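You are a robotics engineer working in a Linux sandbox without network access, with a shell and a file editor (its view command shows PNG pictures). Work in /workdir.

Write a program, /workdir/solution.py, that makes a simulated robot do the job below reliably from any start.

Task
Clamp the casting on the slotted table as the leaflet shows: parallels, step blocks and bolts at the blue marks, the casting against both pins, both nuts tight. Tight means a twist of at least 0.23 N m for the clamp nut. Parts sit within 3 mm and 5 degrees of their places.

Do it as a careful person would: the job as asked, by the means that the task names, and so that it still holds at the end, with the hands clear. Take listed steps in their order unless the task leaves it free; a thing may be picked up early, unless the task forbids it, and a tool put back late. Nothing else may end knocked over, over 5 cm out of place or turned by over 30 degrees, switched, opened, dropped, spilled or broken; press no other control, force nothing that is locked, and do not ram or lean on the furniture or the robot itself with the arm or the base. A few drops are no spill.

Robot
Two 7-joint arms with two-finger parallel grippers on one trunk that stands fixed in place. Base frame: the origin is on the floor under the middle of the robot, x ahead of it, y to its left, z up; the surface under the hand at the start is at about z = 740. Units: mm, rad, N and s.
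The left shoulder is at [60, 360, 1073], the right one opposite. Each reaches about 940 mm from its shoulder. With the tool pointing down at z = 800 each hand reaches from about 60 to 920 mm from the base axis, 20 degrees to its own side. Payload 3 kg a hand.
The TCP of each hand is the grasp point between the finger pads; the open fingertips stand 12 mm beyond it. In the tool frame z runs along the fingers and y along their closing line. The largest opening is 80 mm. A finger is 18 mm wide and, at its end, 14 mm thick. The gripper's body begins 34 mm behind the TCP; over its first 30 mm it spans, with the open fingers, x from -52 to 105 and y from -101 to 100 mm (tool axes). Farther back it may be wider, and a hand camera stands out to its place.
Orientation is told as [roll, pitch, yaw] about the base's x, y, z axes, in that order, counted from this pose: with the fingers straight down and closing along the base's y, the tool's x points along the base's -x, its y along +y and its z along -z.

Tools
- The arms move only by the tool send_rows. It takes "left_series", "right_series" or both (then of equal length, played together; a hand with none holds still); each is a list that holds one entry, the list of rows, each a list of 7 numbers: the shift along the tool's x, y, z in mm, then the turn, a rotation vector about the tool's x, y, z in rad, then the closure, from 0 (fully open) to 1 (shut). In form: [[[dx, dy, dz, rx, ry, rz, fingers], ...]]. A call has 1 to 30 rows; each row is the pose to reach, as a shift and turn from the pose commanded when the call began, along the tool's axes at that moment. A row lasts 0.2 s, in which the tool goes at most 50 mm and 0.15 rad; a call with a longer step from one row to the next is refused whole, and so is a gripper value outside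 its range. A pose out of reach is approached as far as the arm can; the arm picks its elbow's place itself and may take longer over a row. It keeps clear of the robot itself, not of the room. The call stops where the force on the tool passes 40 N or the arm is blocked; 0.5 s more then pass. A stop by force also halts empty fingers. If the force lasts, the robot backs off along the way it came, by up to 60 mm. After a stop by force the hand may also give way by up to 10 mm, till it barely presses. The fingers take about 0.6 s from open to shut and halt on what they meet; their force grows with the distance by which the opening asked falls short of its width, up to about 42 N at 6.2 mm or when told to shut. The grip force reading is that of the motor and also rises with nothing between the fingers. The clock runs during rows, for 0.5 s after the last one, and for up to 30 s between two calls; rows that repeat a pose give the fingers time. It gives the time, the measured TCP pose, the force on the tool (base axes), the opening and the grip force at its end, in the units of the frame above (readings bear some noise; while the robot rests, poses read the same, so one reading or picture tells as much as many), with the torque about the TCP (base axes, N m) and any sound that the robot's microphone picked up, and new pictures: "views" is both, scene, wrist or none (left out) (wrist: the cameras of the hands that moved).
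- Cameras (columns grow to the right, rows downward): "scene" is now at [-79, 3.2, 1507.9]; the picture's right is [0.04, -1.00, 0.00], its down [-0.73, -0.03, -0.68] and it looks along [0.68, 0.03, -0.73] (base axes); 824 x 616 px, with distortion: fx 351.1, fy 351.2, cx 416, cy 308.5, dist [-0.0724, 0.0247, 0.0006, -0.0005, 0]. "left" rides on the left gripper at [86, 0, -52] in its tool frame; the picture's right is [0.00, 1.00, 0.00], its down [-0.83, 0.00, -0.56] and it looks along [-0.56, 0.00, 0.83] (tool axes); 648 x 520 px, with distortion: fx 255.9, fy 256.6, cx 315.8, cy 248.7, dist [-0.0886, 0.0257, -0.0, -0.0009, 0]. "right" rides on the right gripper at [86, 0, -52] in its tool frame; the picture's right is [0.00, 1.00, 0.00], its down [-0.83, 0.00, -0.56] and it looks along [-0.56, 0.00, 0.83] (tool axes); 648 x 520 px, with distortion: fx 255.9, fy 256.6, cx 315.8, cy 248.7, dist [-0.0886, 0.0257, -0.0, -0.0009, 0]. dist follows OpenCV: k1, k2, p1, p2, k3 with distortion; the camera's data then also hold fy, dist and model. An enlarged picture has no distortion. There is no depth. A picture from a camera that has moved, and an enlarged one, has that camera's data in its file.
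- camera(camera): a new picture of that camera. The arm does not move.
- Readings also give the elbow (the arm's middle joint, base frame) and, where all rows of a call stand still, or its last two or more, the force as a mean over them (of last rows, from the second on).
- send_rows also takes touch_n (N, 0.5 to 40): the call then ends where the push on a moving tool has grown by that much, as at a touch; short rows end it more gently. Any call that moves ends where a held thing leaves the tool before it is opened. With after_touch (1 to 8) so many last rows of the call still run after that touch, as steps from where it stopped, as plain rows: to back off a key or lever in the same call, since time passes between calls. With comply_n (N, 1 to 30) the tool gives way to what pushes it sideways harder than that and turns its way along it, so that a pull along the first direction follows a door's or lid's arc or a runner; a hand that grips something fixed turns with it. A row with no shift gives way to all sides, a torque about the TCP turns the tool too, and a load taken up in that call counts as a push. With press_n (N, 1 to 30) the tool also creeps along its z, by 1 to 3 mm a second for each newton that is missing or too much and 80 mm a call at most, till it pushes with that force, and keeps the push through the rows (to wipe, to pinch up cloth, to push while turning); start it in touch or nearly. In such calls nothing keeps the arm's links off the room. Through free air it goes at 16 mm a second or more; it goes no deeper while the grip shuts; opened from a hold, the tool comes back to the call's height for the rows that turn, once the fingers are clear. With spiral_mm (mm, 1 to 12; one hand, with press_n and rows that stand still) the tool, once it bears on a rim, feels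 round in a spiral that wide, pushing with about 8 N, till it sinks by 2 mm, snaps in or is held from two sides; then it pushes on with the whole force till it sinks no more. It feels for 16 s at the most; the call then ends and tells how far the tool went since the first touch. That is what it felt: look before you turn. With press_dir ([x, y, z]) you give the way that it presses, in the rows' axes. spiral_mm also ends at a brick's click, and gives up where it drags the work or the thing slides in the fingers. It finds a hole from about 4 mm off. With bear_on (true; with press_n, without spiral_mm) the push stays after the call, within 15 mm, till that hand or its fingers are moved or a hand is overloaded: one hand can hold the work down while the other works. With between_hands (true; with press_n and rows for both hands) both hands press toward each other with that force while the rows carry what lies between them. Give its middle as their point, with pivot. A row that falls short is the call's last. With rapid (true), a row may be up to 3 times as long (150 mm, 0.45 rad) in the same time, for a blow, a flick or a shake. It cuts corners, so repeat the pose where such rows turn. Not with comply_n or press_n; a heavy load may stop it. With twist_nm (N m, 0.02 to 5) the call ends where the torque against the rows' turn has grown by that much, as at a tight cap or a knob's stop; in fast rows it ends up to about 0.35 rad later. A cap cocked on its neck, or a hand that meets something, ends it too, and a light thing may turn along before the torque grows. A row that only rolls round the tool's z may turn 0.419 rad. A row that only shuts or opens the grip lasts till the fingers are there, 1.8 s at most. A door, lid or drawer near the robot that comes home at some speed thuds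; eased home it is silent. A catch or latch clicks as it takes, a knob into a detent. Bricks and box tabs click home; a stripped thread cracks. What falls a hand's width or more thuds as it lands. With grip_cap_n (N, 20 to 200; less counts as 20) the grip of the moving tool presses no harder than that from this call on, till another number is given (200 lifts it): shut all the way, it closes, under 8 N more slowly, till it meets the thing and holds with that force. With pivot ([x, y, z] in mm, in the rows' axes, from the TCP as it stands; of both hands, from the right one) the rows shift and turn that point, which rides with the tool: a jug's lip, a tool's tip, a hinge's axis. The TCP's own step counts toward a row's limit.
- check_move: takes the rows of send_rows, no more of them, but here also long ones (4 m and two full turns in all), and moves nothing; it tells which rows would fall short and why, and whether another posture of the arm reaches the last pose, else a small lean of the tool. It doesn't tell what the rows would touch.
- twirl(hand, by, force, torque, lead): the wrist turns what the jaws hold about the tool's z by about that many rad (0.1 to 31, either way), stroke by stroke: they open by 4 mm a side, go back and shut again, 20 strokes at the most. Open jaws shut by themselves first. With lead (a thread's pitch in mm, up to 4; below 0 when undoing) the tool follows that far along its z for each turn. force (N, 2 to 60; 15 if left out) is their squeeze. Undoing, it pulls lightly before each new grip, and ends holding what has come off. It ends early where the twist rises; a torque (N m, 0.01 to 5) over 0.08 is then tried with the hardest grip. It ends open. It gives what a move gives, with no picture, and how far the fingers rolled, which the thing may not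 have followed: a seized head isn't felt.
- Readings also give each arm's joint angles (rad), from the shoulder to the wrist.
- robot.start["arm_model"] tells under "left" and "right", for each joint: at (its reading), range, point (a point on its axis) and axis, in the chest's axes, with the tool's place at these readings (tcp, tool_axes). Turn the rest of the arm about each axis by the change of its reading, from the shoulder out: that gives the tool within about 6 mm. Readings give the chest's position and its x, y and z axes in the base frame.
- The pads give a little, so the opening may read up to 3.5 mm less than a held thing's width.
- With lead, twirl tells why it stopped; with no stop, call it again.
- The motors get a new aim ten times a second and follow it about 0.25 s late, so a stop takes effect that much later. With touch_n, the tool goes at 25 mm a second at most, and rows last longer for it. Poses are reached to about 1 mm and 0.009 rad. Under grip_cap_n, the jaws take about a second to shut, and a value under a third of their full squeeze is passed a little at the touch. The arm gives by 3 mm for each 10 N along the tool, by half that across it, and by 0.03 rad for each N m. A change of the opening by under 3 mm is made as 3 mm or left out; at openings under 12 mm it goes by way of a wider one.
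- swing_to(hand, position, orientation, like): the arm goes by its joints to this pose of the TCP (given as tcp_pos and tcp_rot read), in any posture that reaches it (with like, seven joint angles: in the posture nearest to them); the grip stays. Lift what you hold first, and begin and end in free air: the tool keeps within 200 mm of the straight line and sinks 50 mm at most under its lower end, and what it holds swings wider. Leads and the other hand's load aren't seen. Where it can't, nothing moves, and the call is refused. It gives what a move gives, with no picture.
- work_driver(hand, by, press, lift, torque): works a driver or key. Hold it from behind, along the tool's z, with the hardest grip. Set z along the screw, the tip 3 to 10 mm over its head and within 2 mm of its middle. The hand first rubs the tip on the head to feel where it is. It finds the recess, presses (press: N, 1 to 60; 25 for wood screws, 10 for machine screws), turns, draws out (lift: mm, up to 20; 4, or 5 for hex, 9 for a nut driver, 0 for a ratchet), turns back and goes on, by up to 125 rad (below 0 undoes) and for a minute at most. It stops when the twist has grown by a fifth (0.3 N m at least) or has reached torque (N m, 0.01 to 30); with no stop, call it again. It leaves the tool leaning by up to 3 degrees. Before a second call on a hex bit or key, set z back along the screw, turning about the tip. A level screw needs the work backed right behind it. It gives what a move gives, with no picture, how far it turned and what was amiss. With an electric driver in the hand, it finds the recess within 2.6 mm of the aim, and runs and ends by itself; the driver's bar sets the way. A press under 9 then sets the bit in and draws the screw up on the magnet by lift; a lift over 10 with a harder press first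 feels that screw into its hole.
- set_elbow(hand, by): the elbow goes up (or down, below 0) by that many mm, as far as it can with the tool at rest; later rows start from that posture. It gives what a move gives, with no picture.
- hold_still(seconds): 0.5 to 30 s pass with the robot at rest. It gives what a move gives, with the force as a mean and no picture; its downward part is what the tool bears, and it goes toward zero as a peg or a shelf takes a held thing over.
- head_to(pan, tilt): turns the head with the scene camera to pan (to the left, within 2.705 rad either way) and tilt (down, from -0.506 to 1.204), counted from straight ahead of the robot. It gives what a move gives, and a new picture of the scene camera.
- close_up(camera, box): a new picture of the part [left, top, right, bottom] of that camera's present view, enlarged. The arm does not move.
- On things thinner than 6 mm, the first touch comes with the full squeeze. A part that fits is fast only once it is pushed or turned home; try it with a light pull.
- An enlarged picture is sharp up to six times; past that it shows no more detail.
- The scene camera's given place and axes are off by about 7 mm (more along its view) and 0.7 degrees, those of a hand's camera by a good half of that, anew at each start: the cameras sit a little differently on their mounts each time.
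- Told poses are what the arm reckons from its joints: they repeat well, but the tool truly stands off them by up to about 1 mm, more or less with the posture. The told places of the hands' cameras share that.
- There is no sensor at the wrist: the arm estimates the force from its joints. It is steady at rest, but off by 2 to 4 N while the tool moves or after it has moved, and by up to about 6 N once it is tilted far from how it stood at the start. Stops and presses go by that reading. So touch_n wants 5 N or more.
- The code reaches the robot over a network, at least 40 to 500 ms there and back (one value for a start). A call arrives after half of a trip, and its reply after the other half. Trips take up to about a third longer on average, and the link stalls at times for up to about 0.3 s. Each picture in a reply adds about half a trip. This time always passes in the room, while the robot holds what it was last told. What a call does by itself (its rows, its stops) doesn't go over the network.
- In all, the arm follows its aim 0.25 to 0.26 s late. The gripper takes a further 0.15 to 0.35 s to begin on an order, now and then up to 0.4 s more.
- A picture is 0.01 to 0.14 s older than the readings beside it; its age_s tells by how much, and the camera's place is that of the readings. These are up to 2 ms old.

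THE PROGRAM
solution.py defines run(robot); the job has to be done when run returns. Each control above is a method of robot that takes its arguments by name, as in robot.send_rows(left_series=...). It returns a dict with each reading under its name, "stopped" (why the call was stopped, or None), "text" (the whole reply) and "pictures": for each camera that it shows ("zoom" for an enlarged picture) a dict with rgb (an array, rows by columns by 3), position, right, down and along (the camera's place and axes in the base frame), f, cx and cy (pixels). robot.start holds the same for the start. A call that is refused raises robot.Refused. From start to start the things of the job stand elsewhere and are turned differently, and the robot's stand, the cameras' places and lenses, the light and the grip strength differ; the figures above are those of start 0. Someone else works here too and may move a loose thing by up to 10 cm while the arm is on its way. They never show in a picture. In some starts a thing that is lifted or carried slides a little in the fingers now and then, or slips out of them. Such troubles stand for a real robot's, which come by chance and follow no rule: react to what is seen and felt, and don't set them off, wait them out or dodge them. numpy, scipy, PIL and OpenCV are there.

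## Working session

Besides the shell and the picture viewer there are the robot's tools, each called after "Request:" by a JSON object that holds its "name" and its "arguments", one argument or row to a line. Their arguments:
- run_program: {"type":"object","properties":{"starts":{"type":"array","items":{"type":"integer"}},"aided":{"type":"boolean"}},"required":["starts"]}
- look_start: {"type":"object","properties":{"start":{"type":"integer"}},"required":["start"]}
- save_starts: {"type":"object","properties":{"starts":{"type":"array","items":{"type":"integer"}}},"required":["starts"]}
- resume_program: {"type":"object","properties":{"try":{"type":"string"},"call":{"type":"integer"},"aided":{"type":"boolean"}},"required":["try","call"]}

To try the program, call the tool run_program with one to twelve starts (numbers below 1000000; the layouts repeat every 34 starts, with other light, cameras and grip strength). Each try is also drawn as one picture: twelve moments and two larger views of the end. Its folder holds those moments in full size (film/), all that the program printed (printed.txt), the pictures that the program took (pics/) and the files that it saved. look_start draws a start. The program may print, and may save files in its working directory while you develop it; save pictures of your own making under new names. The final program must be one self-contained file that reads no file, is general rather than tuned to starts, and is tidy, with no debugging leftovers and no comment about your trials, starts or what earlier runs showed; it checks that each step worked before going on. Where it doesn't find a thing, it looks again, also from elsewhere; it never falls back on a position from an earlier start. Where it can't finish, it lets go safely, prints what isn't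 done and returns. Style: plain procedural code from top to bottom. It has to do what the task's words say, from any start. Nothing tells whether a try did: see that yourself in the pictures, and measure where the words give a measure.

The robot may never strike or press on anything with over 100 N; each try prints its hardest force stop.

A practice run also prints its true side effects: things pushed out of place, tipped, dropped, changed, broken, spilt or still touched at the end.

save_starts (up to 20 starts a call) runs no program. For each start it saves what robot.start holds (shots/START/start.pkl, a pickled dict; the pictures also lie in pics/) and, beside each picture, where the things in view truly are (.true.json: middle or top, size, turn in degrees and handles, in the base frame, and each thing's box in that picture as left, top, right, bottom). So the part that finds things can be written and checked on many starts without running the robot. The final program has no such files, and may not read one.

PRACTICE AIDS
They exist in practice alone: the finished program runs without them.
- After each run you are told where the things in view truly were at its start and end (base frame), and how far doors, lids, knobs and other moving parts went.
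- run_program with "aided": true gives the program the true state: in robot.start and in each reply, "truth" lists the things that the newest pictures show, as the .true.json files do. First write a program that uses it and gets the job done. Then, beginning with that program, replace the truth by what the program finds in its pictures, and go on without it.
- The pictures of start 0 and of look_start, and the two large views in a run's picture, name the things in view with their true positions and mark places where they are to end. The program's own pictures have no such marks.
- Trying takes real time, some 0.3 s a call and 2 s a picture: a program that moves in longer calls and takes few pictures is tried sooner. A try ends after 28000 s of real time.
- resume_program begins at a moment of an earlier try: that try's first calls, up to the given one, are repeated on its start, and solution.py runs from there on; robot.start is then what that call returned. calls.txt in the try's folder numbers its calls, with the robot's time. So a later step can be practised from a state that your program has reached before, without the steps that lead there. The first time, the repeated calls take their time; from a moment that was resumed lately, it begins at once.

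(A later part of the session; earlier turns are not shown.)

Request:
{"name": "run_program", "arguments": {
  "starts": [78,86,87,91,102,103,104,105,106,108],
  "aided": true
}}

```text
start 78: the program ran to its end; ended at 1578 s after 737 calls; force stops 0; side effects: none; picture: runs/032_start78/film.png
truly, at the start (base frame, mm): slotted table middle [677.0, -10.0, 756.0], turned -83.0 degrees; aluminium casting middle [753.0, 334.0, 768.0], turned 27.0 degrees; stop pin middle [545.0, 387.0, 763.0], turned 47.0 degrees; tee bolt middle [550.0, 267.0, 796.0], turned -89.0 degrees; steel parallel middle [866.0, -370.0, 756.0], turned -167.0 degrees; step block middle [787.0, 180.0, 773.0], turned 39.0 degrees; strap clamp middle [655.0, 288.0, 766.0], turned -89.0 degrees; clamp washer middle [636.0, 188.0, 762.0], turned -89.0 degrees; stop pin middle [635.0, -391.0, 775.0], turned 143.0 degrees; tee bolt middle [605.0, -316.0, 796.0], turned -98.0 degrees; steel parallel middle [759.0, -381.0, 761.0], turned 117.0 degrees; step block middle [778.0, -271.0, 773.0], turned -131.0 degrees; strap clamp middle [706.0, -351.0, 766.0], turned -98.0 degrees; clamp washer middle [701.0, -249.0, 762.0], turned -98.0 degrees; clamp nut middle [540.0, 188.0, 760.0], turned -173.0 degrees; clamp nut middle [512.0, -304.0, 748.0], turned -159.0 degrees
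truly, at the end (base frame, mm): slotted table middle [677.0, -10.0, 756.0], turned -83.0 degrees; aluminium casting middle [678.0, -10.0, 806.0], turned -83.0 degrees; stop pin middle [707.0, 24.0, 783.0], turned 52.0 degrees; tee bolt middle [669.0, 49.0, 798.0], turned -88.0 degrees; steel parallel middle [663.0, -12.0, 781.0], turned -83.0 degrees; step block middle [652.0, 87.0, 793.0], turned -83.0 degrees; strap clamp middle [669.0, 58.0, 820.0], turned 96.0 degrees; clamp washer middle [669.0, 49.0, 829.0], turned -98.0 degrees; stop pin middle [714.0, -36.0, 783.0], turned 143.0 degrees; tee bolt middle [686.0, -70.0, 798.0], turned -88.0 degrees; steel parallel middle [692.0, -8.0, 781.0], turned -82.0 degrees; step block middle [679.0, -110.0, 793.0], turned -83.0 degrees; strap clamp middle [686.0, -79.0, 820.0], turned -83.0 degrees; clamp washer middle [686.0, -70.0, 829.0], turned -89.0 degrees; clamp nut middle [686.0, -70.0, 840.0], turned -40.0 degrees; clamp nut middle [669.0, 49.0, 840.0], turned -5.0 degrees
The casting is clamped.

start 86: the program ran to its end; ended at 1900 s after 919 calls; force stops 1, the hardest at 48 N; side effects: none; picture: runs/032_start86/film.png
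truly, at the start (base frame, mm): slotted table middle [654.0, -1.0, 756.0], turned -93.0 degrees; aluminium casting middle [738.0, 395.0, 768.0], turned -119.0 degrees; stop pin middle [520.0, 320.0, 775.0], turned -52.0 degrees; tee bolt middle [559.0, 301.0, 796.0], turned -80.0 degrees; steel parallel middle [804.0, -411.0, 745.0], turned 79.0 degrees; step block middle [803.0, 273.0, 773.0], turned 35.0 degrees; strap clamp middle [659.0, 339.0, 766.0], turned -80.0 degrees; clamp washer middle [657.0, 237.0, 762.0], turned -80.0 degrees; stop pin middle [607.0, -475.0, 763.0], turned -126.0 degrees; tee bolt middle [538.0, -397.0, 796.0], turned -79.0 degrees; steel parallel middle [751.0, -343.0, 761.0], turned -154.0 degrees; step block middle [652.0, -200.0, 752.0], turned -5.0 degrees; strap clamp middle [645.0, -397.0, 766.0], turned -79.0 degrees; clamp washer middle [607.0, -302.0, 762.0], turned -79.0 degrees; clamp nut middle [572.0, 171.0, 760.0], turned 25.0 degrees; clamp nut middle [496.0, -356.0, 760.0], turned -79.0 degrees
truly, at the end (base frame, mm): slotted table middle [654.0, -1.0, 756.0], turned -93.0 degrees; aluminium casting middle [654.0, -1.0, 806.0], turned 87.0 degrees; stop pin middle [689.0, 27.0, 783.0], turned -62.0 degrees; tee bolt middle [658.0, 59.0, 798.0], turned -99.0 degrees; step block middle [648.0, 99.0, 793.0], turned -94.0 degrees; strap clamp middle [659.0, 66.0, 820.0], turned 86.0 degrees; clamp washer middle [659.0, 59.0, 829.0], turned -115.0 degrees; stop pin middle [685.0, -33.0, 783.0], turned -130.0 degrees; tee bolt middle [651.0, -61.0, 798.0], turned 81.0 degrees; steel parallel middle [639.0, 0.0, 781.0], turned -94.0 degrees; step block middle [637.0, -99.0, 793.0], turned -93.0 degrees; strap clamp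 middle [650.0, -70.0, 820.0], turned -94.0 degrees; clamp washer middle [651.0, -62.0, 829.0], turned -69.0 degrees; clamp nut middle [658.0, 58.0, 840.0], turned 167.0 degrees; clamp nut middle [651.0, -61.0, 840.0], turned 88.0 degrees; clamp parts board middle [632.0, -354.0, 752.0], turned -79.0 degrees
Mishap: the parallel met something.
Mishap: the left bolt does not sit in its place.
The casting is clamped.

start 87: the program ran to its end; ended at 1488 s after 740 calls; force stops 0; side effects: none; picture: runs/032_start87/film.png
truly, at the start (base frame, mm): slotted table middle [644.0, 48.0, 756.0], turned -111.0 degrees; aluminium casting middle [672.0, 540.0, 764.0], turned -112.0 degrees; stop pin middle [531.0, 465.0, 775.0], turned 165.0 degrees; tee bolt middle [522.0, 378.0, 796.0], turned -73.0 degrees; steel parallel middle [809.0, -270.0, 749.0], turned 28.0 degrees; step block middle [786.0, 422.0, 761.0], turned 109.0 degrees; strap clamp middle [617.0, 427.0, 766.0], turned -73.0 degrees; clamp washer middle [627.0, 326.0, 762.0], turned -73.0 degrees; stop pin middle [514.0, -359.0, 763.0], turned -106.0 degrees; tee bolt middle [530.0, -240.0, 796.0], turned -90.0 degrees; steel parallel middle [712.0, -314.0, 761.0], turned 157.0 degrees; step block middle [671.0, -176.0, 773.0], turned -96.0 degrees; strap clamp middle [635.0, -260.0, 766.0], turned -90.0 degrees; clamp washer middle [615.0, -160.0, 762.0], turned -90.0 degrees; clamp nut middle [606.0, 269.0, 760.0], turned -136.0 degrees; clamp nut middle [525.0, -148.0, 760.0], turned 127.0 degrees
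truly, at the end (base frame, mm): slotted table middle [644.0, 48.0, 756.0], turned -111.0 degrees; aluminium casting middle [644.0, 47.0, 806.0], turned 68.0 degrees; stop pin middle [686.0, 63.0, 783.0], turned 120.0 degrees; tee bolt middle [664.0, 104.0, 798.0], turned -117.0 degrees; steel parallel middle [631.0, 53.0, 781.0], turned 68.0 degrees; step block middle [669.0, 143.0, 793.0], turned -112.0 degrees; strap clamp middle [668.0, 111.0, 820.0], turned 64.0 degrees; clamp washer middle [664.0, 105.0, 829.0], turned -99.0 degrees; stop pin middle [664.0, 8.0, 783.0], turned -82.0 degrees; tee bolt middle [622.0, -8.0, 798.0], turned -117.0 degrees; steel parallel middle [658.0, 43.0, 781.0], turned -112.0 degrees; step block middle [596.0, -40.0, 793.0], turned -112.0 degrees; strap clamp middle [618.0, -16.0, 820.0], turned -111.0 degrees; clamp washer middle [622.0, -8.0, 829.0], turned -97.0 degrees; clamp nut middle [664.0, 104.0, 840.0], turned -20.0 degrees; clamp nut middle [622.0, -8.0, 840.0], turned -93.0 degrees
The casting is clamped.

start 91: the program ran to its end; ended at 1451 s after 811 calls; force stops 0; side effects: none; picture: runs/032_start91/film.png
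truly, at the start (base frame, mm): slotted table middle [692.0, 26.0, 756.0], turned -110.0 degrees; aluminium casting middle [816.0, 426.0, 768.0], turned 11.0 degrees; stop pin middle [524.0, 361.0, 763.0], turned -13.0 degrees; tee bolt middle [605.0, 335.0, 796.0], turned -79.0 degrees; steel parallel middle [813.0, -399.0, 745.0], turned -110.0 degrees; step block middle [809.0, 345.0, 773.0], turned -16.0 degrees; strap clamp middle [705.0, 374.0, 766.0], turned -79.0 degrees; clamp washer middle [704.0, 272.0, 762.0], turned -79.0 degrees; stop pin middle [556.0, -406.0, 763.0], turned -151.0 degrees; tee bolt middle [553.0, -308.0, 796.0], turned -97.0 degrees; steel parallel middle [738.0, -358.0, 761.0], turned 80.0 degrees; step block middle [740.0, -178.0, 769.0], turned -41.0 degrees; strap clamp middle [655.0, -341.0, 766.0], turned -97.0 degrees; clamp washer middle [647.0, -239.0, 762.0], turned -97.0 degrees; clamp nut middle [514.0, 272.0, 748.0], turned -117.0 degrees; clamp nut middle [597.0, -232.0, 760.0], turned -164.0 degrees
truly, at the end (base frame, mm): slotted table middle [691.0, 26.0, 756.0], turned -110.0 degrees; aluminium casting middle [692.0, 26.0, 806.0], turned -110.0 degrees; stop pin middle [733.0, 42.0, 783.0], turned -36.0 degrees; tee bolt middle [713.0, 82.0, 798.0], turned -116.0 degrees; steel parallel middle [678.0, 30.0, 781.0], turned 70.0 degrees; step block middle [714.0, 123.0, 793.0], turned -111.0 degrees; strap clamp middle [716.0, 90.0, 820.0], turned 69.0 degrees; clamp washer middle [712.0, 81.0, 829.0], turned -87.0 degrees; stop pin middle [712.0, -14.0, 783.0], turned -99.0 degrees; tee bolt middle [671.0, -31.0, 798.0], turned -115.0 degrees; steel parallel middle [706.0, 21.0, 781.0], turned 70.0 degrees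; step block middle [646.0, -62.0, 793.0], turned -110.0 degrees; strap clamp middle [668.0, -39.0, 820.0], turned -111.0 degrees; clamp washer middle [671.0, -31.0, 829.0], turned -69.0 degrees; clamp nut middle [671.0, -31.0, 840.0], turned 2.0 degrees; clamp nut middle [713.0, 82.0, 840.0], turned -6.0 degrees
Mishap: the nut is not where it was.
The casting is clamped.

start 102: the program ran to its end; ended at 1471 s after 799 calls; force stops 0; side effects: none; picture: runs/032_start102/film.png
truly, at the start (base frame, mm): slotted table middle [654.0, 73.0, 756.0], turned -76.0 degrees; aluminium casting middle [788.0, 477.0, 764.0], turned 18.0 degrees; stop pin middle [577.0, 510.0, 763.0], turned 59.0 degrees; tee bolt middle [557.0, 392.0, 796.0], turned -97.0 degrees; steel parallel middle [814.0, -295.0, 757.0], turned -169.0 degrees; step block middle [688.0, 278.0, 773.0], turned -176.0 degrees; strap clamp middle [664.0, 399.0, 766.0], turned -97.0 degrees; clamp washer middle [631.0, 302.0, 762.0], turned -97.0 degrees; stop pin middle [477.0, -298.0, 763.0], turned 46.0 degrees; tee bolt middle [551.0, -241.0, 796.0], turned -90.0 degrees; steel parallel middle [727.0, -279.0, 761.0], turned -146.0 degrees; step block middle [701.0, -168.0, 773.0], turned 148.0 degrees; strap clamp middle [656.0, -260.0, 766.0], turned -90.0 degrees; clamp washer middle [636.0, -160.0, 762.0], turned -90.0 degrees; clamp nut middle [497.0, 372.0, 754.0], turned 73.0 degrees; clamp nut middle [580.0, -97.0, 754.0], turned -51.0 degrees
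truly, at the end (base frame, mm): slotted table middle [654.0, 73.0, 756.0], turned -76.0 degrees; aluminium casting middle [655.0, 73.0, 806.0], turned -77.0 degrees; stop pin middle [680.0, 110.0, 783.0], turned 59.0 degrees; tee bolt middle [640.0, 131.0, 798.0], turned -172.0 degrees; steel parallel middle [669.0, 77.0, 781.0], turned -76.0 degrees; step block middle [619.0, 167.0, 793.0], turned -76.0 degrees; strap clamp middle [638.0, 141.0, 820.0], turned 104.0 degrees; clamp washer middle [640.0, 131.0, 829.0], turned -108.0 degrees; stop pin middle [694.0, 52.0, 783.0], turned 45.0 degrees; tee bolt middle [669.0, 15.0, 798.0], turned -81.0 degrees; steel parallel middle [640.0, 70.0, 781.0], turned -76.0 degrees; step block middle [666.0, -26.0, 793.0], turned -77.0 degrees; strap clamp middle [671.0, 5.0, 820.0], turned -77.0 degrees; clamp washer middle [669.0, 15.0, 829.0], turned -51.0 degrees; clamp nut middle [640.0, 131.0, 840.0], turned -127.0 degrees; clamp nut middle [669.0, 15.0, 840.0], turned 26.0 degrees
Mishap: the parallel is not where it was.
The casting is clamped.

start 103: the program ran to its end; ended at 1813 s after 797 calls; force stops 0; side effects: none; picture: runs/032_start103/film.png
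truly, at the start (base frame, mm): slotted table middle [584.0, 100.0, 756.0], turned -80.0 degrees; aluminium casting middle [658.0, 426.0, 768.0], turned -71.0 degrees; stop pin middle [439.0, 401.0, 763.0], turned 95.0 degrees; tee bolt middle [486.0, 381.0, 796.0], turned -90.0 degrees; steel parallel middle [752.0, -289.0, 756.0], turned -49.0 degrees; step block middle [671.0, 289.0, 773.0], turned 47.0 degrees; strap clamp middle [591.0, 400.0, 766.0], turned -90.0 degrees; clamp washer middle [570.0, 300.0, 762.0], turned -90.0 degrees; stop pin middle [442.0, -364.0, 763.0], turned -61.0 degrees; tee bolt middle [494.0, -237.0, 796.0], turned -91.0 degrees; steel parallel middle [648.0, -251.0, 761.0], turned 59.0 degrees; step block middle [683.0, -163.0, 773.0], turned 73.0 degrees; strap clamp middle [598.0, -260.0, 766.0], turned -91.0 degrees; clamp washer middle [581.0, -160.0, 762.0], turned -91.0 degrees; clamp nut middle [394.0, 294.0, 748.0], turned -105.0 degrees; clamp nut middle [530.0, -194.0, 760.0], turned -42.0 degrees
truly, at the end (base frame, mm): slotted table middle [584.0, 100.0, 756.0], turned -80.0 degrees; aluminium casting middle [584.0, 101.0, 806.0], turned -80.0 degrees; stop pin middle [612.0, 135.0, 783.0], turned 100.0 degrees; tee bolt middle [573.0, 159.0, 798.0], turned -86.0 degrees; step block middle [555.0, 195.0, 793.0], turned -80.0 degrees; strap clamp middle [572.0, 168.0, 820.0], turned 99.0 degrees; clamp washer middle [574.0, 159.0, 829.0], turned -63.0 degrees; stop pin middle [622.0, 76.0, 783.0], turned -57.0 degrees; tee bolt middle [596.0, 41.0, 798.0], turned -85.0 degrees; steel parallel middle [569.0, 98.0, 781.0], turned 100.0 degrees; step block middle [589.0, 0.0, 793.0], turned -80.0 degrees; strap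 clamp middle [597.0, 32.0, 820.0], turned -80.0 degrees; clamp washer middle [595.0, 41.0, 829.0], turned -91.0 degrees; clamp nut middle [573.0, 159.0, 840.0], turned 23.0 degrees; clamp nut middle [596.0, 41.0, 840.0], turned 110.0 degrees; clamp parts board middle [586.0, 355.0, 752.0], turned -90.0 degrees
Mishap: the parallel slipped.
Mishap: the strap does not go down over the bolt.
The casting is clamped.

start 104: the program ran to its end; ended at 1282 s after 704 calls; force stops 0; side effects: none; picture: runs/032_start104/film.png
truly, at the start (base frame, mm): slotted table middle [618.0, 1.0, 756.0], turned -101.0 degrees; aluminium casting middle [724.0, 364.0, 767.0], turned 27.0 degrees; stop pin middle [570.0, 411.0, 763.0], turned -20.0 degrees; tee bolt middle [478.0, 283.0, 796.0], turned -89.0 degrees; steel parallel middle [773.0, -408.0, 755.0], turned 143.0 degrees; step block middle [654.0, 216.0, 773.0], turned 43.0 degrees; strap clamp middle [582.0, 304.0, 766.0], turned -89.0 degrees; clamp washer middle [564.0, 204.0, 762.0], turned -89.0 degrees; stop pin middle [420.0, -397.0, 763.0], turned -112.0 degrees; tee bolt middle [505.0, -351.0, 796.0], turned -93.0 degrees; steel parallel middle [691.0, -388.0, 761.0], turned 57.0 degrees; step block middle [693.0, -301.0, 773.0], turned -180.0 degrees; strap clamp middle [609.0, -377.0, 766.0], turned -93.0 degrees; clamp washer middle [594.0, -276.0, 762.0], turned -93.0 degrees; clamp nut middle [455.0, 230.0, 760.0], turned 116.0 degrees; clamp nut middle [533.0, -200.0, 748.0], turned 123.0 degrees
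truly, at the end (base frame, mm): slotted table middle [618.0, 1.0, 756.0], turned -101.0 degrees; aluminium casting middle [618.0, 1.0, 806.0], turned -101.0 degrees; stop pin middle [656.0, 24.0, 783.0], turned -33.0 degrees; tee bolt middle [628.0, 60.0, 798.0], turned -107.0 degrees; step block middle [625.0, 100.0, 793.0], turned -101.0 degrees; strap clamp middle [631.0, 68.0, 820.0], turned 78.0 degrees; clamp washer middle [629.0, 59.0, 829.0], turned -115.0 degrees; stop pin middle [645.0, -35.0, 783.0], turned -78.0 degrees; tee bolt middle [607.0, -58.0, 798.0], turned -106.0 degrees; steel parallel middle [603.0, 4.0, 781.0], turned 79.0 degrees; step block middle [587.0, -94.0, 793.0], turned -101.0 degrees; strap clamp middle [605.0, -68.0, 820.0], turned -100.0 degrees; clamp washer middle [607.0, -58.0, 829.0], turned -31.0 degrees; clamp nut middle [628.0, 60.0, 840.0], turned -112.0 degrees; clamp nut middle [607.0, -58.0, 840.0], turned -155.0 degrees; clamp parts board middle [606.0, -331.0, 752.0], turned -93.0 degrees
The casting is clamped.

start 105: the program ran to its end; ended at 1408 s after 709 calls; force stops 0; side effects: none; picture: runs/032_start105/film.png
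truly, at the start (base frame, mm): slotted table middle [615.0, 53.0, 756.0], turned -90.0 degrees; aluminium casting middle [742.0, 281.0, 764.0], turned 109.0 degrees; stop pin middle [504.0, 436.0, 763.0], turned -73.0 degrees; tee bolt middle [480.0, 330.0, 796.0], turned -90.0 degrees; steel parallel middle [690.0, -365.0, 761.0], turned 100.0 degrees; step block middle [635.0, 213.0, 773.0], turned 22.0 degrees; strap clamp middle [585.0, 350.0, 766.0], turned -90.0 degrees; clamp washer middle [565.0, 250.0, 762.0], turned -90.0 degrees; stop pin middle [551.0, -360.0, 775.0], turned -156.0 degrees; tee bolt middle [483.0, -329.0, 796.0], turned -82.0 degrees; steel parallel middle [644.0, -348.0, 761.0], turned 96.0 degrees; step block middle [687.0, -138.0, 761.0], turned -90.0 degrees; strap clamp middle [590.0, -335.0, 766.0], turned -82.0 degrees; clamp washer middle [557.0, -238.0, 762.0], turned -82.0 degrees; clamp nut middle [490.0, 260.0, 760.0], turned -90.0 degrees; clamp nut middle [441.0, -121.0, 748.0], turned 165.0 degrees
truly, at the end (base frame, mm): slotted table middle [615.0, 52.0, 756.0], turned -90.0 degrees; aluminium casting middle [615.0, 53.0, 806.0], turned 90.0 degrees; stop pin middle [648.0, 82.0, 783.0], turned -89.0 degrees; tee bolt middle [614.0, 112.0, 798.0], turned -96.0 degrees; step block middle [604.0, 151.0, 793.0], turned -90.0 degrees; strap clamp middle [614.0, 121.0, 820.0], turned 89.0 degrees; clamp washer middle [614.0, 112.0, 829.0], turned -108.0 degrees; stop pin middle [648.0, 22.0, 783.0], turned -159.0 degrees; tee bolt middle [615.0, -7.0, 798.0], turned -95.0 degrees; steel parallel middle [599.0, 52.0, 781.0], turned 90.0 degrees; step block middle [603.0, -47.0, 793.0], turned -90.0 degrees; strap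 clamp middle [614.0, -17.0, 820.0], turned -91.0 degrees; clamp washer middle [614.0, -8.0, 829.0], turned -96.0 degrees; clamp nut middle [614.0, 112.0, 840.0], turned 46.0 degrees; clamp nut middle [615.0, -7.0, 840.0], turned -57.0 degrees; clamp parts board middle [580.0, 305.0, 752.0], turned -90.0 degrees
The casting is clamped.

start 106: the program ran to its end; ended at 1361 s after 741 calls; force stops 0; side effects: none; picture: runs/032_start106/film.png
truly, at the start (base frame, mm): slotted table middle [629.0, 58.0, 756.0], turned -99.0 degrees; aluminium casting middle [710.0, 353.0, 768.0], turned -133.0 degrees; stop pin middle [448.0, 485.0, 763.0], turned 86.0 degrees; tee bolt middle [514.0, 343.0, 796.0], turned -83.0 degrees; steel parallel middle [732.0, -220.0, 745.0], turned -67.0 degrees; step block middle [706.0, 252.0, 773.0], turned 156.0 degrees; strap clamp middle [616.0, 376.0, 766.0], turned -83.0 degrees; clamp washer middle [609.0, 275.0, 762.0], turned -83.0 degrees; stop pin middle [492.0, -388.0, 763.0], turned -115.0 degrees; tee bolt middle [461.0, -219.0, 796.0], turned -91.0 degrees; steel parallel middle [625.0, -277.0, 761.0], turned 54.0 degrees; step block middle [699.0, -162.0, 773.0], turned 95.0 degrees; strap clamp middle [566.0, -241.0, 766.0], turned -91.0 degrees; clamp washer middle [548.0, -141.0, 762.0], turned -91.0 degrees; clamp nut middle [459.0, 306.0, 748.0], turned -150.0 degrees; clamp nut middle [475.0, -176.0, 760.0], turned 135.0 degrees
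truly, at the end (base frame, mm): slotted table middle [629.0, 58.0, 756.0], turned -99.0 degrees; aluminium casting middle [629.0, 58.0, 806.0], turned 81.0 degrees; stop pin middle [666.0, 82.0, 783.0], turned 64.0 degrees; tee bolt middle [637.0, 117.0, 798.0], turned -104.0 degrees; steel parallel middle [615.0, 61.0, 781.0], turned -99.0 degrees; step block middle [633.0, 157.0, 793.0], turned -99.0 degrees; strap clamp middle [639.0, 125.0, 820.0], turned 80.0 degrees; clamp washer middle [638.0, 118.0, 829.0], turned -105.0 degrees; stop pin middle [657.0, 23.0, 783.0], turned -76.0 degrees; tee bolt middle [620.0, -2.0, 798.0], turned -104.0 degrees; step block middle [603.0, -39.0, 793.0], turned -99.0 degrees; strap clamp middle [619.0, -11.0, 820.0], turned -99.0 degrees; clamp washer middle [620.0, -2.0, 829.0], turned -55.0 degrees; clamp nut middle [637.0, 117.0, 840.0], turned -32.0 degrees; clamp nut middle [620.0, -2.0, 840.0], turned -90.0 degrees; clamp parts board middle [617.0, 331.0, 752.0], turned -83.0 degrees
The casting is clamped.

start 108: the program ran to its end; ended at 2054 s after 966 calls; force stops 0; side effects: none; picture: runs/032_start108/film.png
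truly, at the start (base frame, mm): slotted table middle [709.0, 26.0, 756.0], turned -102.0 degrees; aluminium casting middle [873.0, 336.0, 756.0], turned -52.0 degrees; stop pin middle [573.0, 459.0, 747.0], turned 90.0 degrees; tee bolt middle [573.0, 351.0, 796.0], turned -91.0 degrees; steel parallel middle [792.0, -307.0, 761.0], turned 150.0 degrees; step block middle [747.0, 218.0, 773.0], turned 1.0 degrees; strap clamp middle [678.0, 370.0, 766.0], turned -91.0 degrees; clamp washer middle [657.0, 270.0, 762.0], turned -91.0 degrees; stop pin middle [629.0, -343.0, 775.0], turned 37.0 degrees; tee bolt middle [564.0, -304.0, 796.0], turned -90.0 degrees; steel parallel middle [719.0, -368.0, 761.0], turned -60.0 degrees; step block middle [741.0, -219.0, 773.0], turned 116.0 degrees; strap clamp middle [669.0, -324.0, 766.0], turned -90.0 degrees; clamp washer middle [649.0, -224.0, 762.0], turned -90.0 degrees; clamp nut middle [631.0, 324.0, 760.0], turned -133.0 degrees; clamp nut middle [553.0, -150.0, 748.0], turned -132.0 degrees
truly, at the end (base frame, mm): slotted table middle [709.0, 26.0, 756.0], turned -102.0 degrees; aluminium casting middle [710.0, 26.0, 806.0], turned -102.0 degrees; stop pin middle [748.0, 48.0, 783.0], turned 0.0 degrees; tee bolt middle [722.0, 84.0, 798.0], turned -108.0 degrees; steel parallel middle [695.0, 30.0, 781.0], turned 77.0 degrees; step block middle [719.0, 125.0, 793.0], turned -102.0 degrees; strap clamp middle [724.0, 92.0, 820.0], turned 77.0 degrees; clamp washer middle [722.0, 84.0, 829.0], turned -108.0 degrees; stop pin middle [735.0, -11.0, 783.0], turned 78.0 degrees; tee bolt middle [699.0, -33.0, 798.0], turned -18.0 degrees; step block middle [676.0, -68.0, 793.0], turned -102.0 degrees; strap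 clamp middle [696.0, -42.0, 820.0], turned -103.0 degrees; clamp washer middle [698.0, -34.0, 829.0], turned -107.0 degrees; clamp nut middle [722.0, 84.0, 840.0], turned -34.0 degrees; clamp nut middle [699.0, -33.0, 840.0], turned -67.0 degrees; clamp parts board middle [672.0, 325.0, 752.0], turned -91.0 degrees
Mishap: the right bolt does not sit in its place.
Mishap: no way to get hold of the bolt.
Mishap: the right bolt does not sit in its place.
The casting is clamped.
```

```bash
cd /workdir; ls runs/032_start86 | head -20
```

```text
calls.txt
d014_leaflet.pkl
d016_stock.pkl
d018_stock.pkl
d020_stock.pkl
d022_hold.pkl
d024_stock.pkl
d026_stock.pkl
d026_table_nut.pkl
d028_stock.pkl
d030_sits.pkl
d032_stock.pkl
d034_hold.pkl
d035_sits.pkl
d037_stock.pkl
d039_hold.pkl
d040_sits.pkl
d042_stock.pkl
d044_hold.pkl
d045_sits.pkl
```

```bash
cd /workdir && cat dev.py; grep -n -i "force\|stop" runs/032_start86/calls.txt | head -5; head -5 runs/032_start86/calls.txt
```

```text
# ================= DEV HOOKS =================
import pickle, time, os, json, sys, traceback
np.set_printoptions(precision=1, suppress=True, linewidth=170)
NAMES={'aluminium casting':'casting','clamp nut':'nut','clamp washer':'washer','slotted table':'table','steel parallel':'parallel','step block':'block','stop pin':'pin','strap clamp':'strap','tee bolt':'bolt'}
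class D: calls=0; truth=[]; n=0; log=None; t0=time.time(); views=[]
def dlog(*a):
    if D.log is None: D.log=open('dev.txt','w')
    _print(f'[{D.calls} {time.time()-D.t0:.0f}s]',*a,file=D.log,flush=True)
_print=print
def print(*a): _print(*a); dlog('#',*a)
_command=command
def command(name,**kw):
    D.calls+=1
    if D.calls>2200: raise SystemExit('dev call limit')
    r=_command(name,**kw)
    if r.get('truth'): D.truth=r['truth']
    if r.get('stopped') and 'as much as was asked' not in r['stopped']: dlog('STOP',name,r['stopped'][:200])
    for k in r:
        if 'out of reach' in k or 'sound' in k or 'heard' in k or 'fall short' in k: dlog('NOTE',k,str(r[k])[:150])
    return r
def terr(kind,pose):
    c=apply(pose,SHAPES[kind].centre if kind!='table' else TABLE.centre); o=[t for t in D.truth if NAMES.get(t['name'])==kind]
    if not o: return ''
    m=min(o,key=lambda t:norm(c-t['centre']))
    return f"err {c-m['centre']} tilt {angle_between(pose[:3,2],UP):.1f}/{m['tilt']} dyaw {wrap(bearing(pose[:3,0])-m['yaw'],90):.1f}"
def overlay(v,things,tag):
    im=v.rgb[...,::-1].copy()
    for s,p in things:
        for u in visible_edges(s,p,v,in_the_way(v) if not any(p is q for _,q in v.load) else [])[1]: cv2.circle(im,(int(round(u[0])),int(round(u[1]))),1,(0,0,255) if s is not TABLE else (0,255,255),-1)
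    cv2.imwrite(f'v{v.n:03d}_{tag}.jpg',im[::-1,::-1])
_make_view=make_view
def make_view(p,h):
    v=_make_view(p,h); v.rgb=p['rgb']; D.n+=1; v.n=D.n; v.pic=p; v.truth=D.truth; D.views=D.views[-5:]+[v]; return v
def dump(tag,views,**kw):
    pickle.dump(dict(state=state(),views=[dict(pic=dict(v.pic,rgb=cv2.imencode('.png',v.rgb)[1]),hand=v.hand,tool=v.tool,opening=getattr(v,'opening',80),truth=v.truth) for v in views],**kw),open(f'd{views[-1].n:03d}_{tag}.pkl','wb'))
def state():
    s={k:v for k,v in vars(job).items() if k not in('robot','readings','parts','held','grip','bench')}
    s['bench']=cv2.imencode('.png',job.bench)[1]
    s['parts']=[dict(vars(p),step=p.step.name if p.step else None,held=p is job.held) for p in job.parts]
    return s
def restore(s):
    s=dict(s); parts=s.pop('parts'); vars(job).update(s); job.parts=[]; job.held=None
    for p in parts:
        p=dict(p); h=p.pop('held'); job.parts.append(Record(**dict(p,step=next((t for t in STEPS if t.name==p['step']),None))))
        if h: job.held=job.parts[-1]
_fit=fit_shape
def fit_shape(shape,pose,views,*a,**k):
    r=_fit(shape,pose,views,*a,**k); who=sys._getframe(1).f_code.co_name
    if who=='sits_in_place': D.share=max(r[1],D.share)
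    if who=='measure_table': D.share=0
    if who in('pick_up','over_bolt','measure_table'):
        kind=next((k for k in SHAPES if SHAPES[k] is shape),'table'); v=views[-1]
        dlog(' ',who,f'v{v.n}',kind,f'{r[1]:.2f}',terr(kind,r[0]))
        v.drawn=getattr(v,'drawn',[])+[(shape,r[0])]; overlay(v,v.drawn+v.load,'fit')
    return r
def safe(f,*a,**k):
    try: f(*a,**k)
    except Exception: dlog('HOOK',traceback.format_exc())
def wrapf(name,before=None,after=None):
    f=globals()[name]
    def g(*a,**k):
        t=time.time()
        if before: safe(before,*a,**k)
        r=f(*a,**k)
        if after: safe(after,r,time.time()-t,*a,**k)
        return r
    globals()[name]=g
def a_stock(r,t,views,focus=None):
    ps=[p for p in job.parts if not p.step and in_picture(views[0],project(views[0],centre_of(p)))]
    dlog(f'stock v{views[0].n} {t:.1f}s',' '.join(f'{p.kind}{p.grade:.2f}' for p in ps),('| '+focus.kind+' '+terr(focus.kind,focus.pose)) if focus else '')
    for v in views: overlay(v,furniture()+parts_about(),'stock')
wrapf('take_stock',lambda views,focus=None: dump('stock',views,focus=next((i for i,p in enumerate(job.parts) if p is focus),None)),a_stock)
def a_plan(r,t,part,goals,**k):
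    dlog(f'plan {part.kind} {t:.1f}s',r and f"{r.hand} cost {r.cost:.1f} w {r.width:.0f} open {r.opening:.0f} at {r.tool[:3,3]} lean {angle_between((part.pose@r.tool)[:3,2],-UP):.0f}/{angle_between((r.goal@r.tool)[:3,2],-UP):.0f}")
wrapf('plan_move',None,a_plan)
def b_hold(v): D.hold=job.hold; dump('hold',[v])
def a_hold(r,t,v):
    d=job.hold@inv(D.hold); c=SHAPES[job.held.kind].centre
    dlog(f'  hold v{v.n} {t:.1f}s {r:.2f} moved',apply(job.hold,c)-apply(D.hold,c),np.degrees(cv2.Rodrigues(d[:3,:3])[0][:,0]),terr(job.held.kind,v.tool@job.hold)); overlay(v,v.load,'fit')
wrapf('measure_hold',b_hold,a_hold)
wrapf('find_leaflet',lambda v: dump('leaflet',[v]),lambda r,t,v: (dlog('leaflet',(job.leaflet[:3,3]-job.table[:3,3],bearing(job.leaflet[:3,0]),bearing(job.table[:3,0]))),overlay(v,furniture(),'leaflet')))
wrapf('lower',None,lambda r,t,*a: dlog(f'  lower {r:.1f}'))
def b_step(step): dlog('==== STEP',step.name); D.step=step
def b_sits(part,step,views,slack=0): dump('sits',views,part=next(i for i,p in enumerate(job.parts) if p is part),step=step.name)
def a_sits(r,t,part,step,views,slack=0):
    g=job.table@step.pose; tt=[u for u in D.truth if u['name']=='slotted table']; o=[u for u in D.truth if NAMES.get(u['name'])==part.kind]; tr=''
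    if tt and o:
        T=shift(*np.array(tt[0]['centre'])+[0,0,16])@turn('z',bearing(job.table[:3,0])+wrap(tt[0]['yaw']-bearing(job.table[:3,0]),90)); m=min(o,key=lambda u:norm(centre_of(part)-u['centre']))
        tr=f"true {apply(inv(T),m['centre'])-apply(step.pose,SHAPES[part.kind].centre)} {wrap(m['yaw']-tt[0]['yaw'],90):.0f} tilt {m['tilt']}"
    dlog(f'  sits v{views[0].n} {step.name} {r} {D.share:.2f}',apply(inv(job.table),centre_of(part))-apply(step.pose,SHAPES[part.kind].centre),f'{misplacement(part.kind,part.pose,g)[1]:.1f}',tr)
    for v in views: overlay(v,[(SHAPES[part.kind],part.pose)],f'sits')
wrapf('sits_in_place',b_sits,a_sits)
wrapf('inspect_table',lambda *a: dlog('== inspect'))
wrapf('survey',lambda p,*a: dlog('== survey',p,*a))
wrapf('find_on_table',lambda kind,views: dump('table_'+kind,views,kind=kind),lambda r,t,kind,views: (dlog(f'  on table {kind} {t:.0f}s',r and (f'{r[1]:.2f}',terr(kind,r[0]))),r and [overlay(v,[(SHAPES[kind],r[0])],'table') for v in views]))
def a_roll(r,t,hand,angle,step,**k):
    if angle>0: D.rolled=angle_between(tool_of(hand)[:3,0],D.before[:3,0]); D.tq=job.readings[hand+'_wrist_torque'][2]; D.op=opening_of(hand),job.readings[hand+'_grip_force']
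wrapf('roll',lambda hand,*a,**k: setattr(D,'before',tool_of(hand)),a_roll)
def a_stroke(r,t,hand,nut,start,angle,**k):
    D.strokes=getattr(D,'strokes',0)+1
    if D.truth and (r or k or D.strokes%13 in(10,11,12,0)): command('camera',camera=hand); more=near(start[:3,3])
    else: more=[]
    if more or k or r: dlog(f'  stroke {D.strokes} {angle:.0f} {k} {r} rolled {D.rolled:.0f} {D.op} off',tool_of(hand)[:3,3]-start[:3,3],*more)
    if os.path.exists('/workdir/probe') and D.strokes in(7,9,10):
        rise(hand,45); gap_under(nut); set_fingers(hand,38); travel(hand,shift(z=28)@start); feel(hand,start,2.5,8)
wrapf('stroke',None,a_stroke)
wrapf('tighten',lambda nut: setattr(D,'strokes',0))
wrapf('gap_under',None,lambda r,t,nut: dlog(f'  GAP v{D.n} {r:.2f}',*near(nut.pose[:3,3])))
wrapf('do_step',b_step)
def near(grip):
    return [f"{NAMES[u['name']]}{apply(inv(job.table),u['centre'])}{wrap(u['yaw']-bearing(job.table[:3,0])+90,360 if 'nut' in u['name'] else 90):.0f}" for u in D.truth if norm((u['centre']-grip)[:2])<15 and 'washer' not in u['name']]
def fault(when):
    """faults.txt: start step-name when  -> the fingers open for a moment"""
    if not os.path.exists('/workdir/faults.txt') or not job.held: return
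    for line in open('/workdir/faults.txt').read().splitlines():
        st,name,w=line.split(',')
        if os.getcwd().endswith('start'+st) and name==D.step.name and w==when and line not in D.done:
            D.done.append(line); dlog('!!!! FAULT',line); set_fingers(job.working,opening_of(job.working)+12); set_fingers(job.working,0)
D.done=[]
_toh=turn_of_head
def turn_of_head(pose,view):
    r=_toh(pose,view); dlog(f'  head {r:.1f}',terr('bolt',pose@turn('z',r))[-10:])
    for w,a in (('yaw',25),('jam',9)):
        line=f"{os.getcwd().split('start')[-1]},{D.step.name},{w}"
        if os.path.exists('/workdir/faults.txt') and line in open('/workdir/faults.txt').read().splitlines() and line not in D.done:
            D.done.append(line); dlog('!!!! FAULT',line); return r+a
    return r
_enter=enter_slot
def enter_slot(hand,goal,step):
    for w,off,rot in (('slot',(-82,0,0),turn(job.table[:3,1],25)),('mat',(-130,0,-8),turn(job.table[:3,0],-25)),('top',(-50,30,26),turn(job.table[:3,1],25))):
        line=f"{os.getcwd().split('start')[-1]},{step.name},{w}"
        if os.path.exists('/workdir/faults.txt') and line in open('/workdir/faults.txt').read().splitlines() and line not in D.done:
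            D.done.append(line); dlog('!!!! FAULT',line); p=shift(*job.table[:3,:3]@off)@goal; travel(hand,shift(z=30)@p@inv(job.hold)); carry(hand,turned_about(p,p[:3,3],rot))
            h=job.held; job.held=None; set_fingers(hand,40); move(hand,shift(z=70)@tool_of(hand)); job.held=h; set_fingers(hand,0)
    _enter(hand,goal,step)
    line=f"{os.getcwd().split('start')[-1]},{step.name},short"
    if os.path.exists('/workdir/faults.txt') and line in open('/workdir/faults.txt').read().splitlines() and line not in D.done:
        D.done.append(line); dlog('!!!! FAULT',line); carry(hand,shift(*-7*job.table[:3,0])@held_pose(hand),2.0,14.0)
wrapf('line_up',lambda *a: fault('line'))
wrapf('hover_over',lambda *a: fault('lift'))
wrapf('measure_hold',lambda *a: fault('hover'))
_follow=follow
def follow(hand,poses,**k):
    if job.held and len(poses)>12 and not k and os.path.exists('/workdir/faults.txt') and sys._getframe(1).f_code.co_name=='travel':
        if _follow(hand,poses[:len(poses)//2]): return True
        fault('carry'); poses=poses[len(poses)//2:]
    return _follow(hand,poses,**k)
_tighten=tighten
def tighten(nut):
    _tighten(nut)
    if not (os.path.exists('/workdir/back') and os.getcwd().split('start')[-1] in open('/workdir/back').read().split()): return
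    hand, seat = job.working, np.r_[nut.pose[:2, 3], (job.table @ nut.step.pose)[2, 3]]
    start = shift(*seat + 18 * UP) @ turn("z", bearing(seat - job.shoulders[hand]) - 45 * HANDS[hand] + 45) @ POINTING_DOWN
    set_fingers(hand,38); travel(hand,shift(z=28)@start); feel(hand,start,2.5,8)
    def note(tag):
        command('camera',camera=hand); t=[u for u in D.truth if norm((u['centre']-seat)[:2])<15]
        dlog('BACK',tag,f"{bearing((inv(start)@tool_of(hand))[:3,0]):.1f}",job.readings[hand+'_wrist_torque'][2],[(NAMES[u['name']],u['yaw']) for u in t])
    move(hand,start@turn('z',4)); move(hand,start); note('open'); set_fingers(hand,0); note('shut')
    for a in (-2,-4,-6,-8,-10,-14,-20,-14,-10,-6,-2,2,6,12,20,40):
        move(hand,start@turn('z',a)); note(a)
    set_fingers(hand,38); note('open'); rise(hand,45)
_work=work
def work():
    _work()
    if os.path.exists('/workdir/gaps'):
        for y in (30,-30):
            v=look_at(job.working,apply(job.table,[26,y,35]),150,22,[(bearing(job.table[:3,0])-bearing(job.table[:3,3]-job.shoulders[job.working]),90)])[0]; cv2.imwrite(f'gap{y}.png',v.rgb[::-1,::-1,::-1])
            dlog('GAP',pixels_per_mm(v,apply(job.table,[26,y,35])),apply(inv(job.table),v.camera[:3,3]),[(NAMES[u['name']],apply(inv(job.table),u['centre']),u['tilt']) for u in D.truth if NAMES.get(u['name']) in('pin','casting')])
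_run=run
def run(robot):
    try: _run(robot)
    except BaseException: dlog(traceback.format_exc()); raise
    finally: dlog('END',job.readings['time'],'cpu',time.process_time(),'MB',__import__('resource').getrusage(0).ru_maxrss//1024)
1 3.7 s send_rows
2 5.3 s swing_to
3 8.7 s send_rows
4 10.3 s swing_to
5 11.7 s head_to
```

```bash
cd /workdir && grep -n -B12 -A14 "Mishap" runs/032_start86/dev.txt | cut -c1-260 | head -120
```

```text
2-[40 53s] == survey [ 639.5 -301.9  742.6] 0
3-[46 191s] stock v15 131.1s washer0.89 pin0.84 strap0.82 block0.75 parallel0.73 bolt0.73 parallel0.72 nut0.53 
4-[46 191s] == survey [639.5 298.1 742.6] 0
5-[54 255s] stock v17 42.7s pin0.88 washer0.87 strap0.81 nut0.81 casting0.81 block0.78 bolt0.66 
6-[54 255s] ==== STEP back parallel
7-[62 273s] stock v19 3.5s parallel0.73 parallel0.72 | parallel err [ 0.2 -0.2  0.1] tilt 90.0/90 dyaw 1.1
8-[63 274s] plan parallel 1.8s right cost 34.2 w 76 open 80 at [ 0.  11.5  1. ] lean 35/55
9-[66 279s]   pick_up v21 parallel 0.90 err [-1.   1.1  0.6] tilt 89.5/90 dyaw 0.5
10-[66 279s]   pick_up v21 parallel 0.63 err [-1.1  1.1  0.5] tilt 90.2/90 dyaw 0.4
11-[74 300s]   hold v22 2.1s 0.69 moved [-0.1  0.   0.1] [ 0.1  1.5 -0.1] err [ 1.  -0.6  1.6] tilt 178.5/180 dyaw 0.4
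12-[74 300s]   measure_table v22 table 0.86 err [-0.3 -0.7  0.6] tilt 0.1/0 dyaw -0.5
13-[79 307s] STOP send_rows stopped in row 1 (right hand): the force on the tool passed its limit at 48 N (the readings are from after the stop); the commanded pose is now the measured one
14:[80 308s] # Mishap: the parallel met something.
15-[85 319s]   lower 170.1
16-[87 321s] == survey [656.3  -3.4 740. ]
17-[93 331s] stock v23 1.3s block0.89 parallel0.73 pin0.88 washer0.79 strap0.81 nut0.78 casting0.81 block0.75 bolt0.66 
18-[93 331s] == inspect
19-[99 340s] stock v25 1.1s block0.89 parallel0.72 
20-[99 367s]   on table nut 27s None
21-[99 367s] ==== STEP back parallel
22-[107 385s] stock v27 0.7s parallel0.68 | parallel err [ 1.4 -0.3 -0. ] tilt 180.0/180 dyaw 0.4
23-[113 391s]   measure_table v30 table 0.85 err [ 0.6 -0.7  0.7] tilt 0.1/0 dyaw -0.4
24-[113 391s]   sits v29 back parallel True 0.79 [-1.  -1.7 -0.4] 0.3 true [-1.2 -2.3  0. ] -1 tilt 180
25-[113 391s] ==== STEP front parallel
26-[121 401s] stock v31 0.5s parallel0.79 | parallel err [ 0.  -0.2 -0. ] tilt 0.0/0 dyaw -0.2
27-[122 403s] plan parallel 2.0s right cost 7.3 w 76 open 80 at [ 0.  0. 15.] lean 0/0
28-[125 406s]   pick_up v33 parallel 0.93 err [-0.5 -0.4  0.9] tilt 0.6/0 dyaw -0.2
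--
64-[229 581s]   sits v50 casting True 0.81 [ 1.   0.5 -0. ] 0.3 true [ 1.   0.1 -0.6] 0 tilt 0
65-[229 581s] ==== STEP left bolt
66-[237 592s] stock v51 1.4s washer0.80 strap0.77 block0.75 bolt0.76 | bolt err [ 1.  -0.7 -0.5] tilt 0.0/0 dyaw -1.7
67-[238 595s] plan bolt 3.0s left cost 4.8 w 10 open 22 at [ 0.   0.  80.5] lean 0/0
68-[241 597s]   pick_up v53 bolt 0.79 err [ 1.1 -0.4 -0.3] tilt 0.5/0 dyaw -1.4
69-[241 597s]   pick_up v53 bolt 0.79 err [ 1.1 -0.4 -0.3] tilt 0.5/0 dyaw -1.5
70-[248 607s]   hold v54 1.5s 0.84 moved [ 0.8  0.6 -2.1] [0.1 0.  0. ] err [ 0.1 -0.8  1. ] tilt 0.1/0 dyaw 0.4
71-[248 607s]   measure_table v54 table 0.91 err [ 0.5 -1.   0.8] tilt 0.1/0 dyaw -0.5
72-[248 607s]   head -0.3 0 dyaw 0.1
73-[254 619s]   lower 1.8
74-[263 641s]   measure_table v55 table 0.88 err [ 0.6 -0.8  0.7] tilt 0.1/0 dyaw -0.5
75-[263 641s]   sits v55 left bolt False 0.86 [-1.2 -0.4  0. ] 0.2 true [-1.1 -1.   0.5] -1 tilt 0
76:[263 641s] # Mishap: the left bolt does not sit in its place.
77-[264 642s] == survey [659.4  56.3 740. ]
78-[270 648s] stock v56 1.4s washer0.89 strap0.80 block0.77 washer0.82 strap0.78 nut0.86 block0.85 bolt0.63 
79-[270 648s] == inspect
80-[276 656s]   measure_table v59 table 0.78 err [ 1.4 -1.1 -0. ] tilt 0.2/0 dyaw -0.5
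81-[276 657s]   sits v58 casting True 0.84 [ 0.5  0.4 -0.2] 0.0 true [ 1.   0.1 -0.6] 0 tilt 0
82-[276 661s] stock v58 3.8s washer0.89 strap0.80 block0.60 bolt0.73 nut0.53 bolt0.68 
83-[276 709s]   on table nut 48s None
84-[276 709s] ==== STEP left bolt
85-[284 726s] stock v60 0.9s block0.85 bolt0.69 | bolt err [ 0.9 -0.4 -0.5] tilt 0.0/0 dyaw 3.9
86-[290 731s]   measure_table v63 table 0.86 err [ 0.9 -1.1  0.3] tilt 0.1/0 dyaw -0.5
87-[290 731s]   sits v62 left bolt False 0.84 [-1.7 -0.2  0. ] 0.1 true [-1.1 -1.   0.5] -1 tilt 0
88-[291 733s] plan bolt 2.4s left cost 4.9 w 10 open 22 at [ 0.   0.  80.5] lean 0/0
89-[294 735s]   pick_up v64 bolt 0.83 err [ 1.2 -0.7 -0.2] tilt 0.4/0 dyaw 0.4
90-[294 736s]   pick_up v64 bolt 0.83 err [ 1.2 -0.7 -0.2] tilt 0.3/0 dyaw 0.3
```

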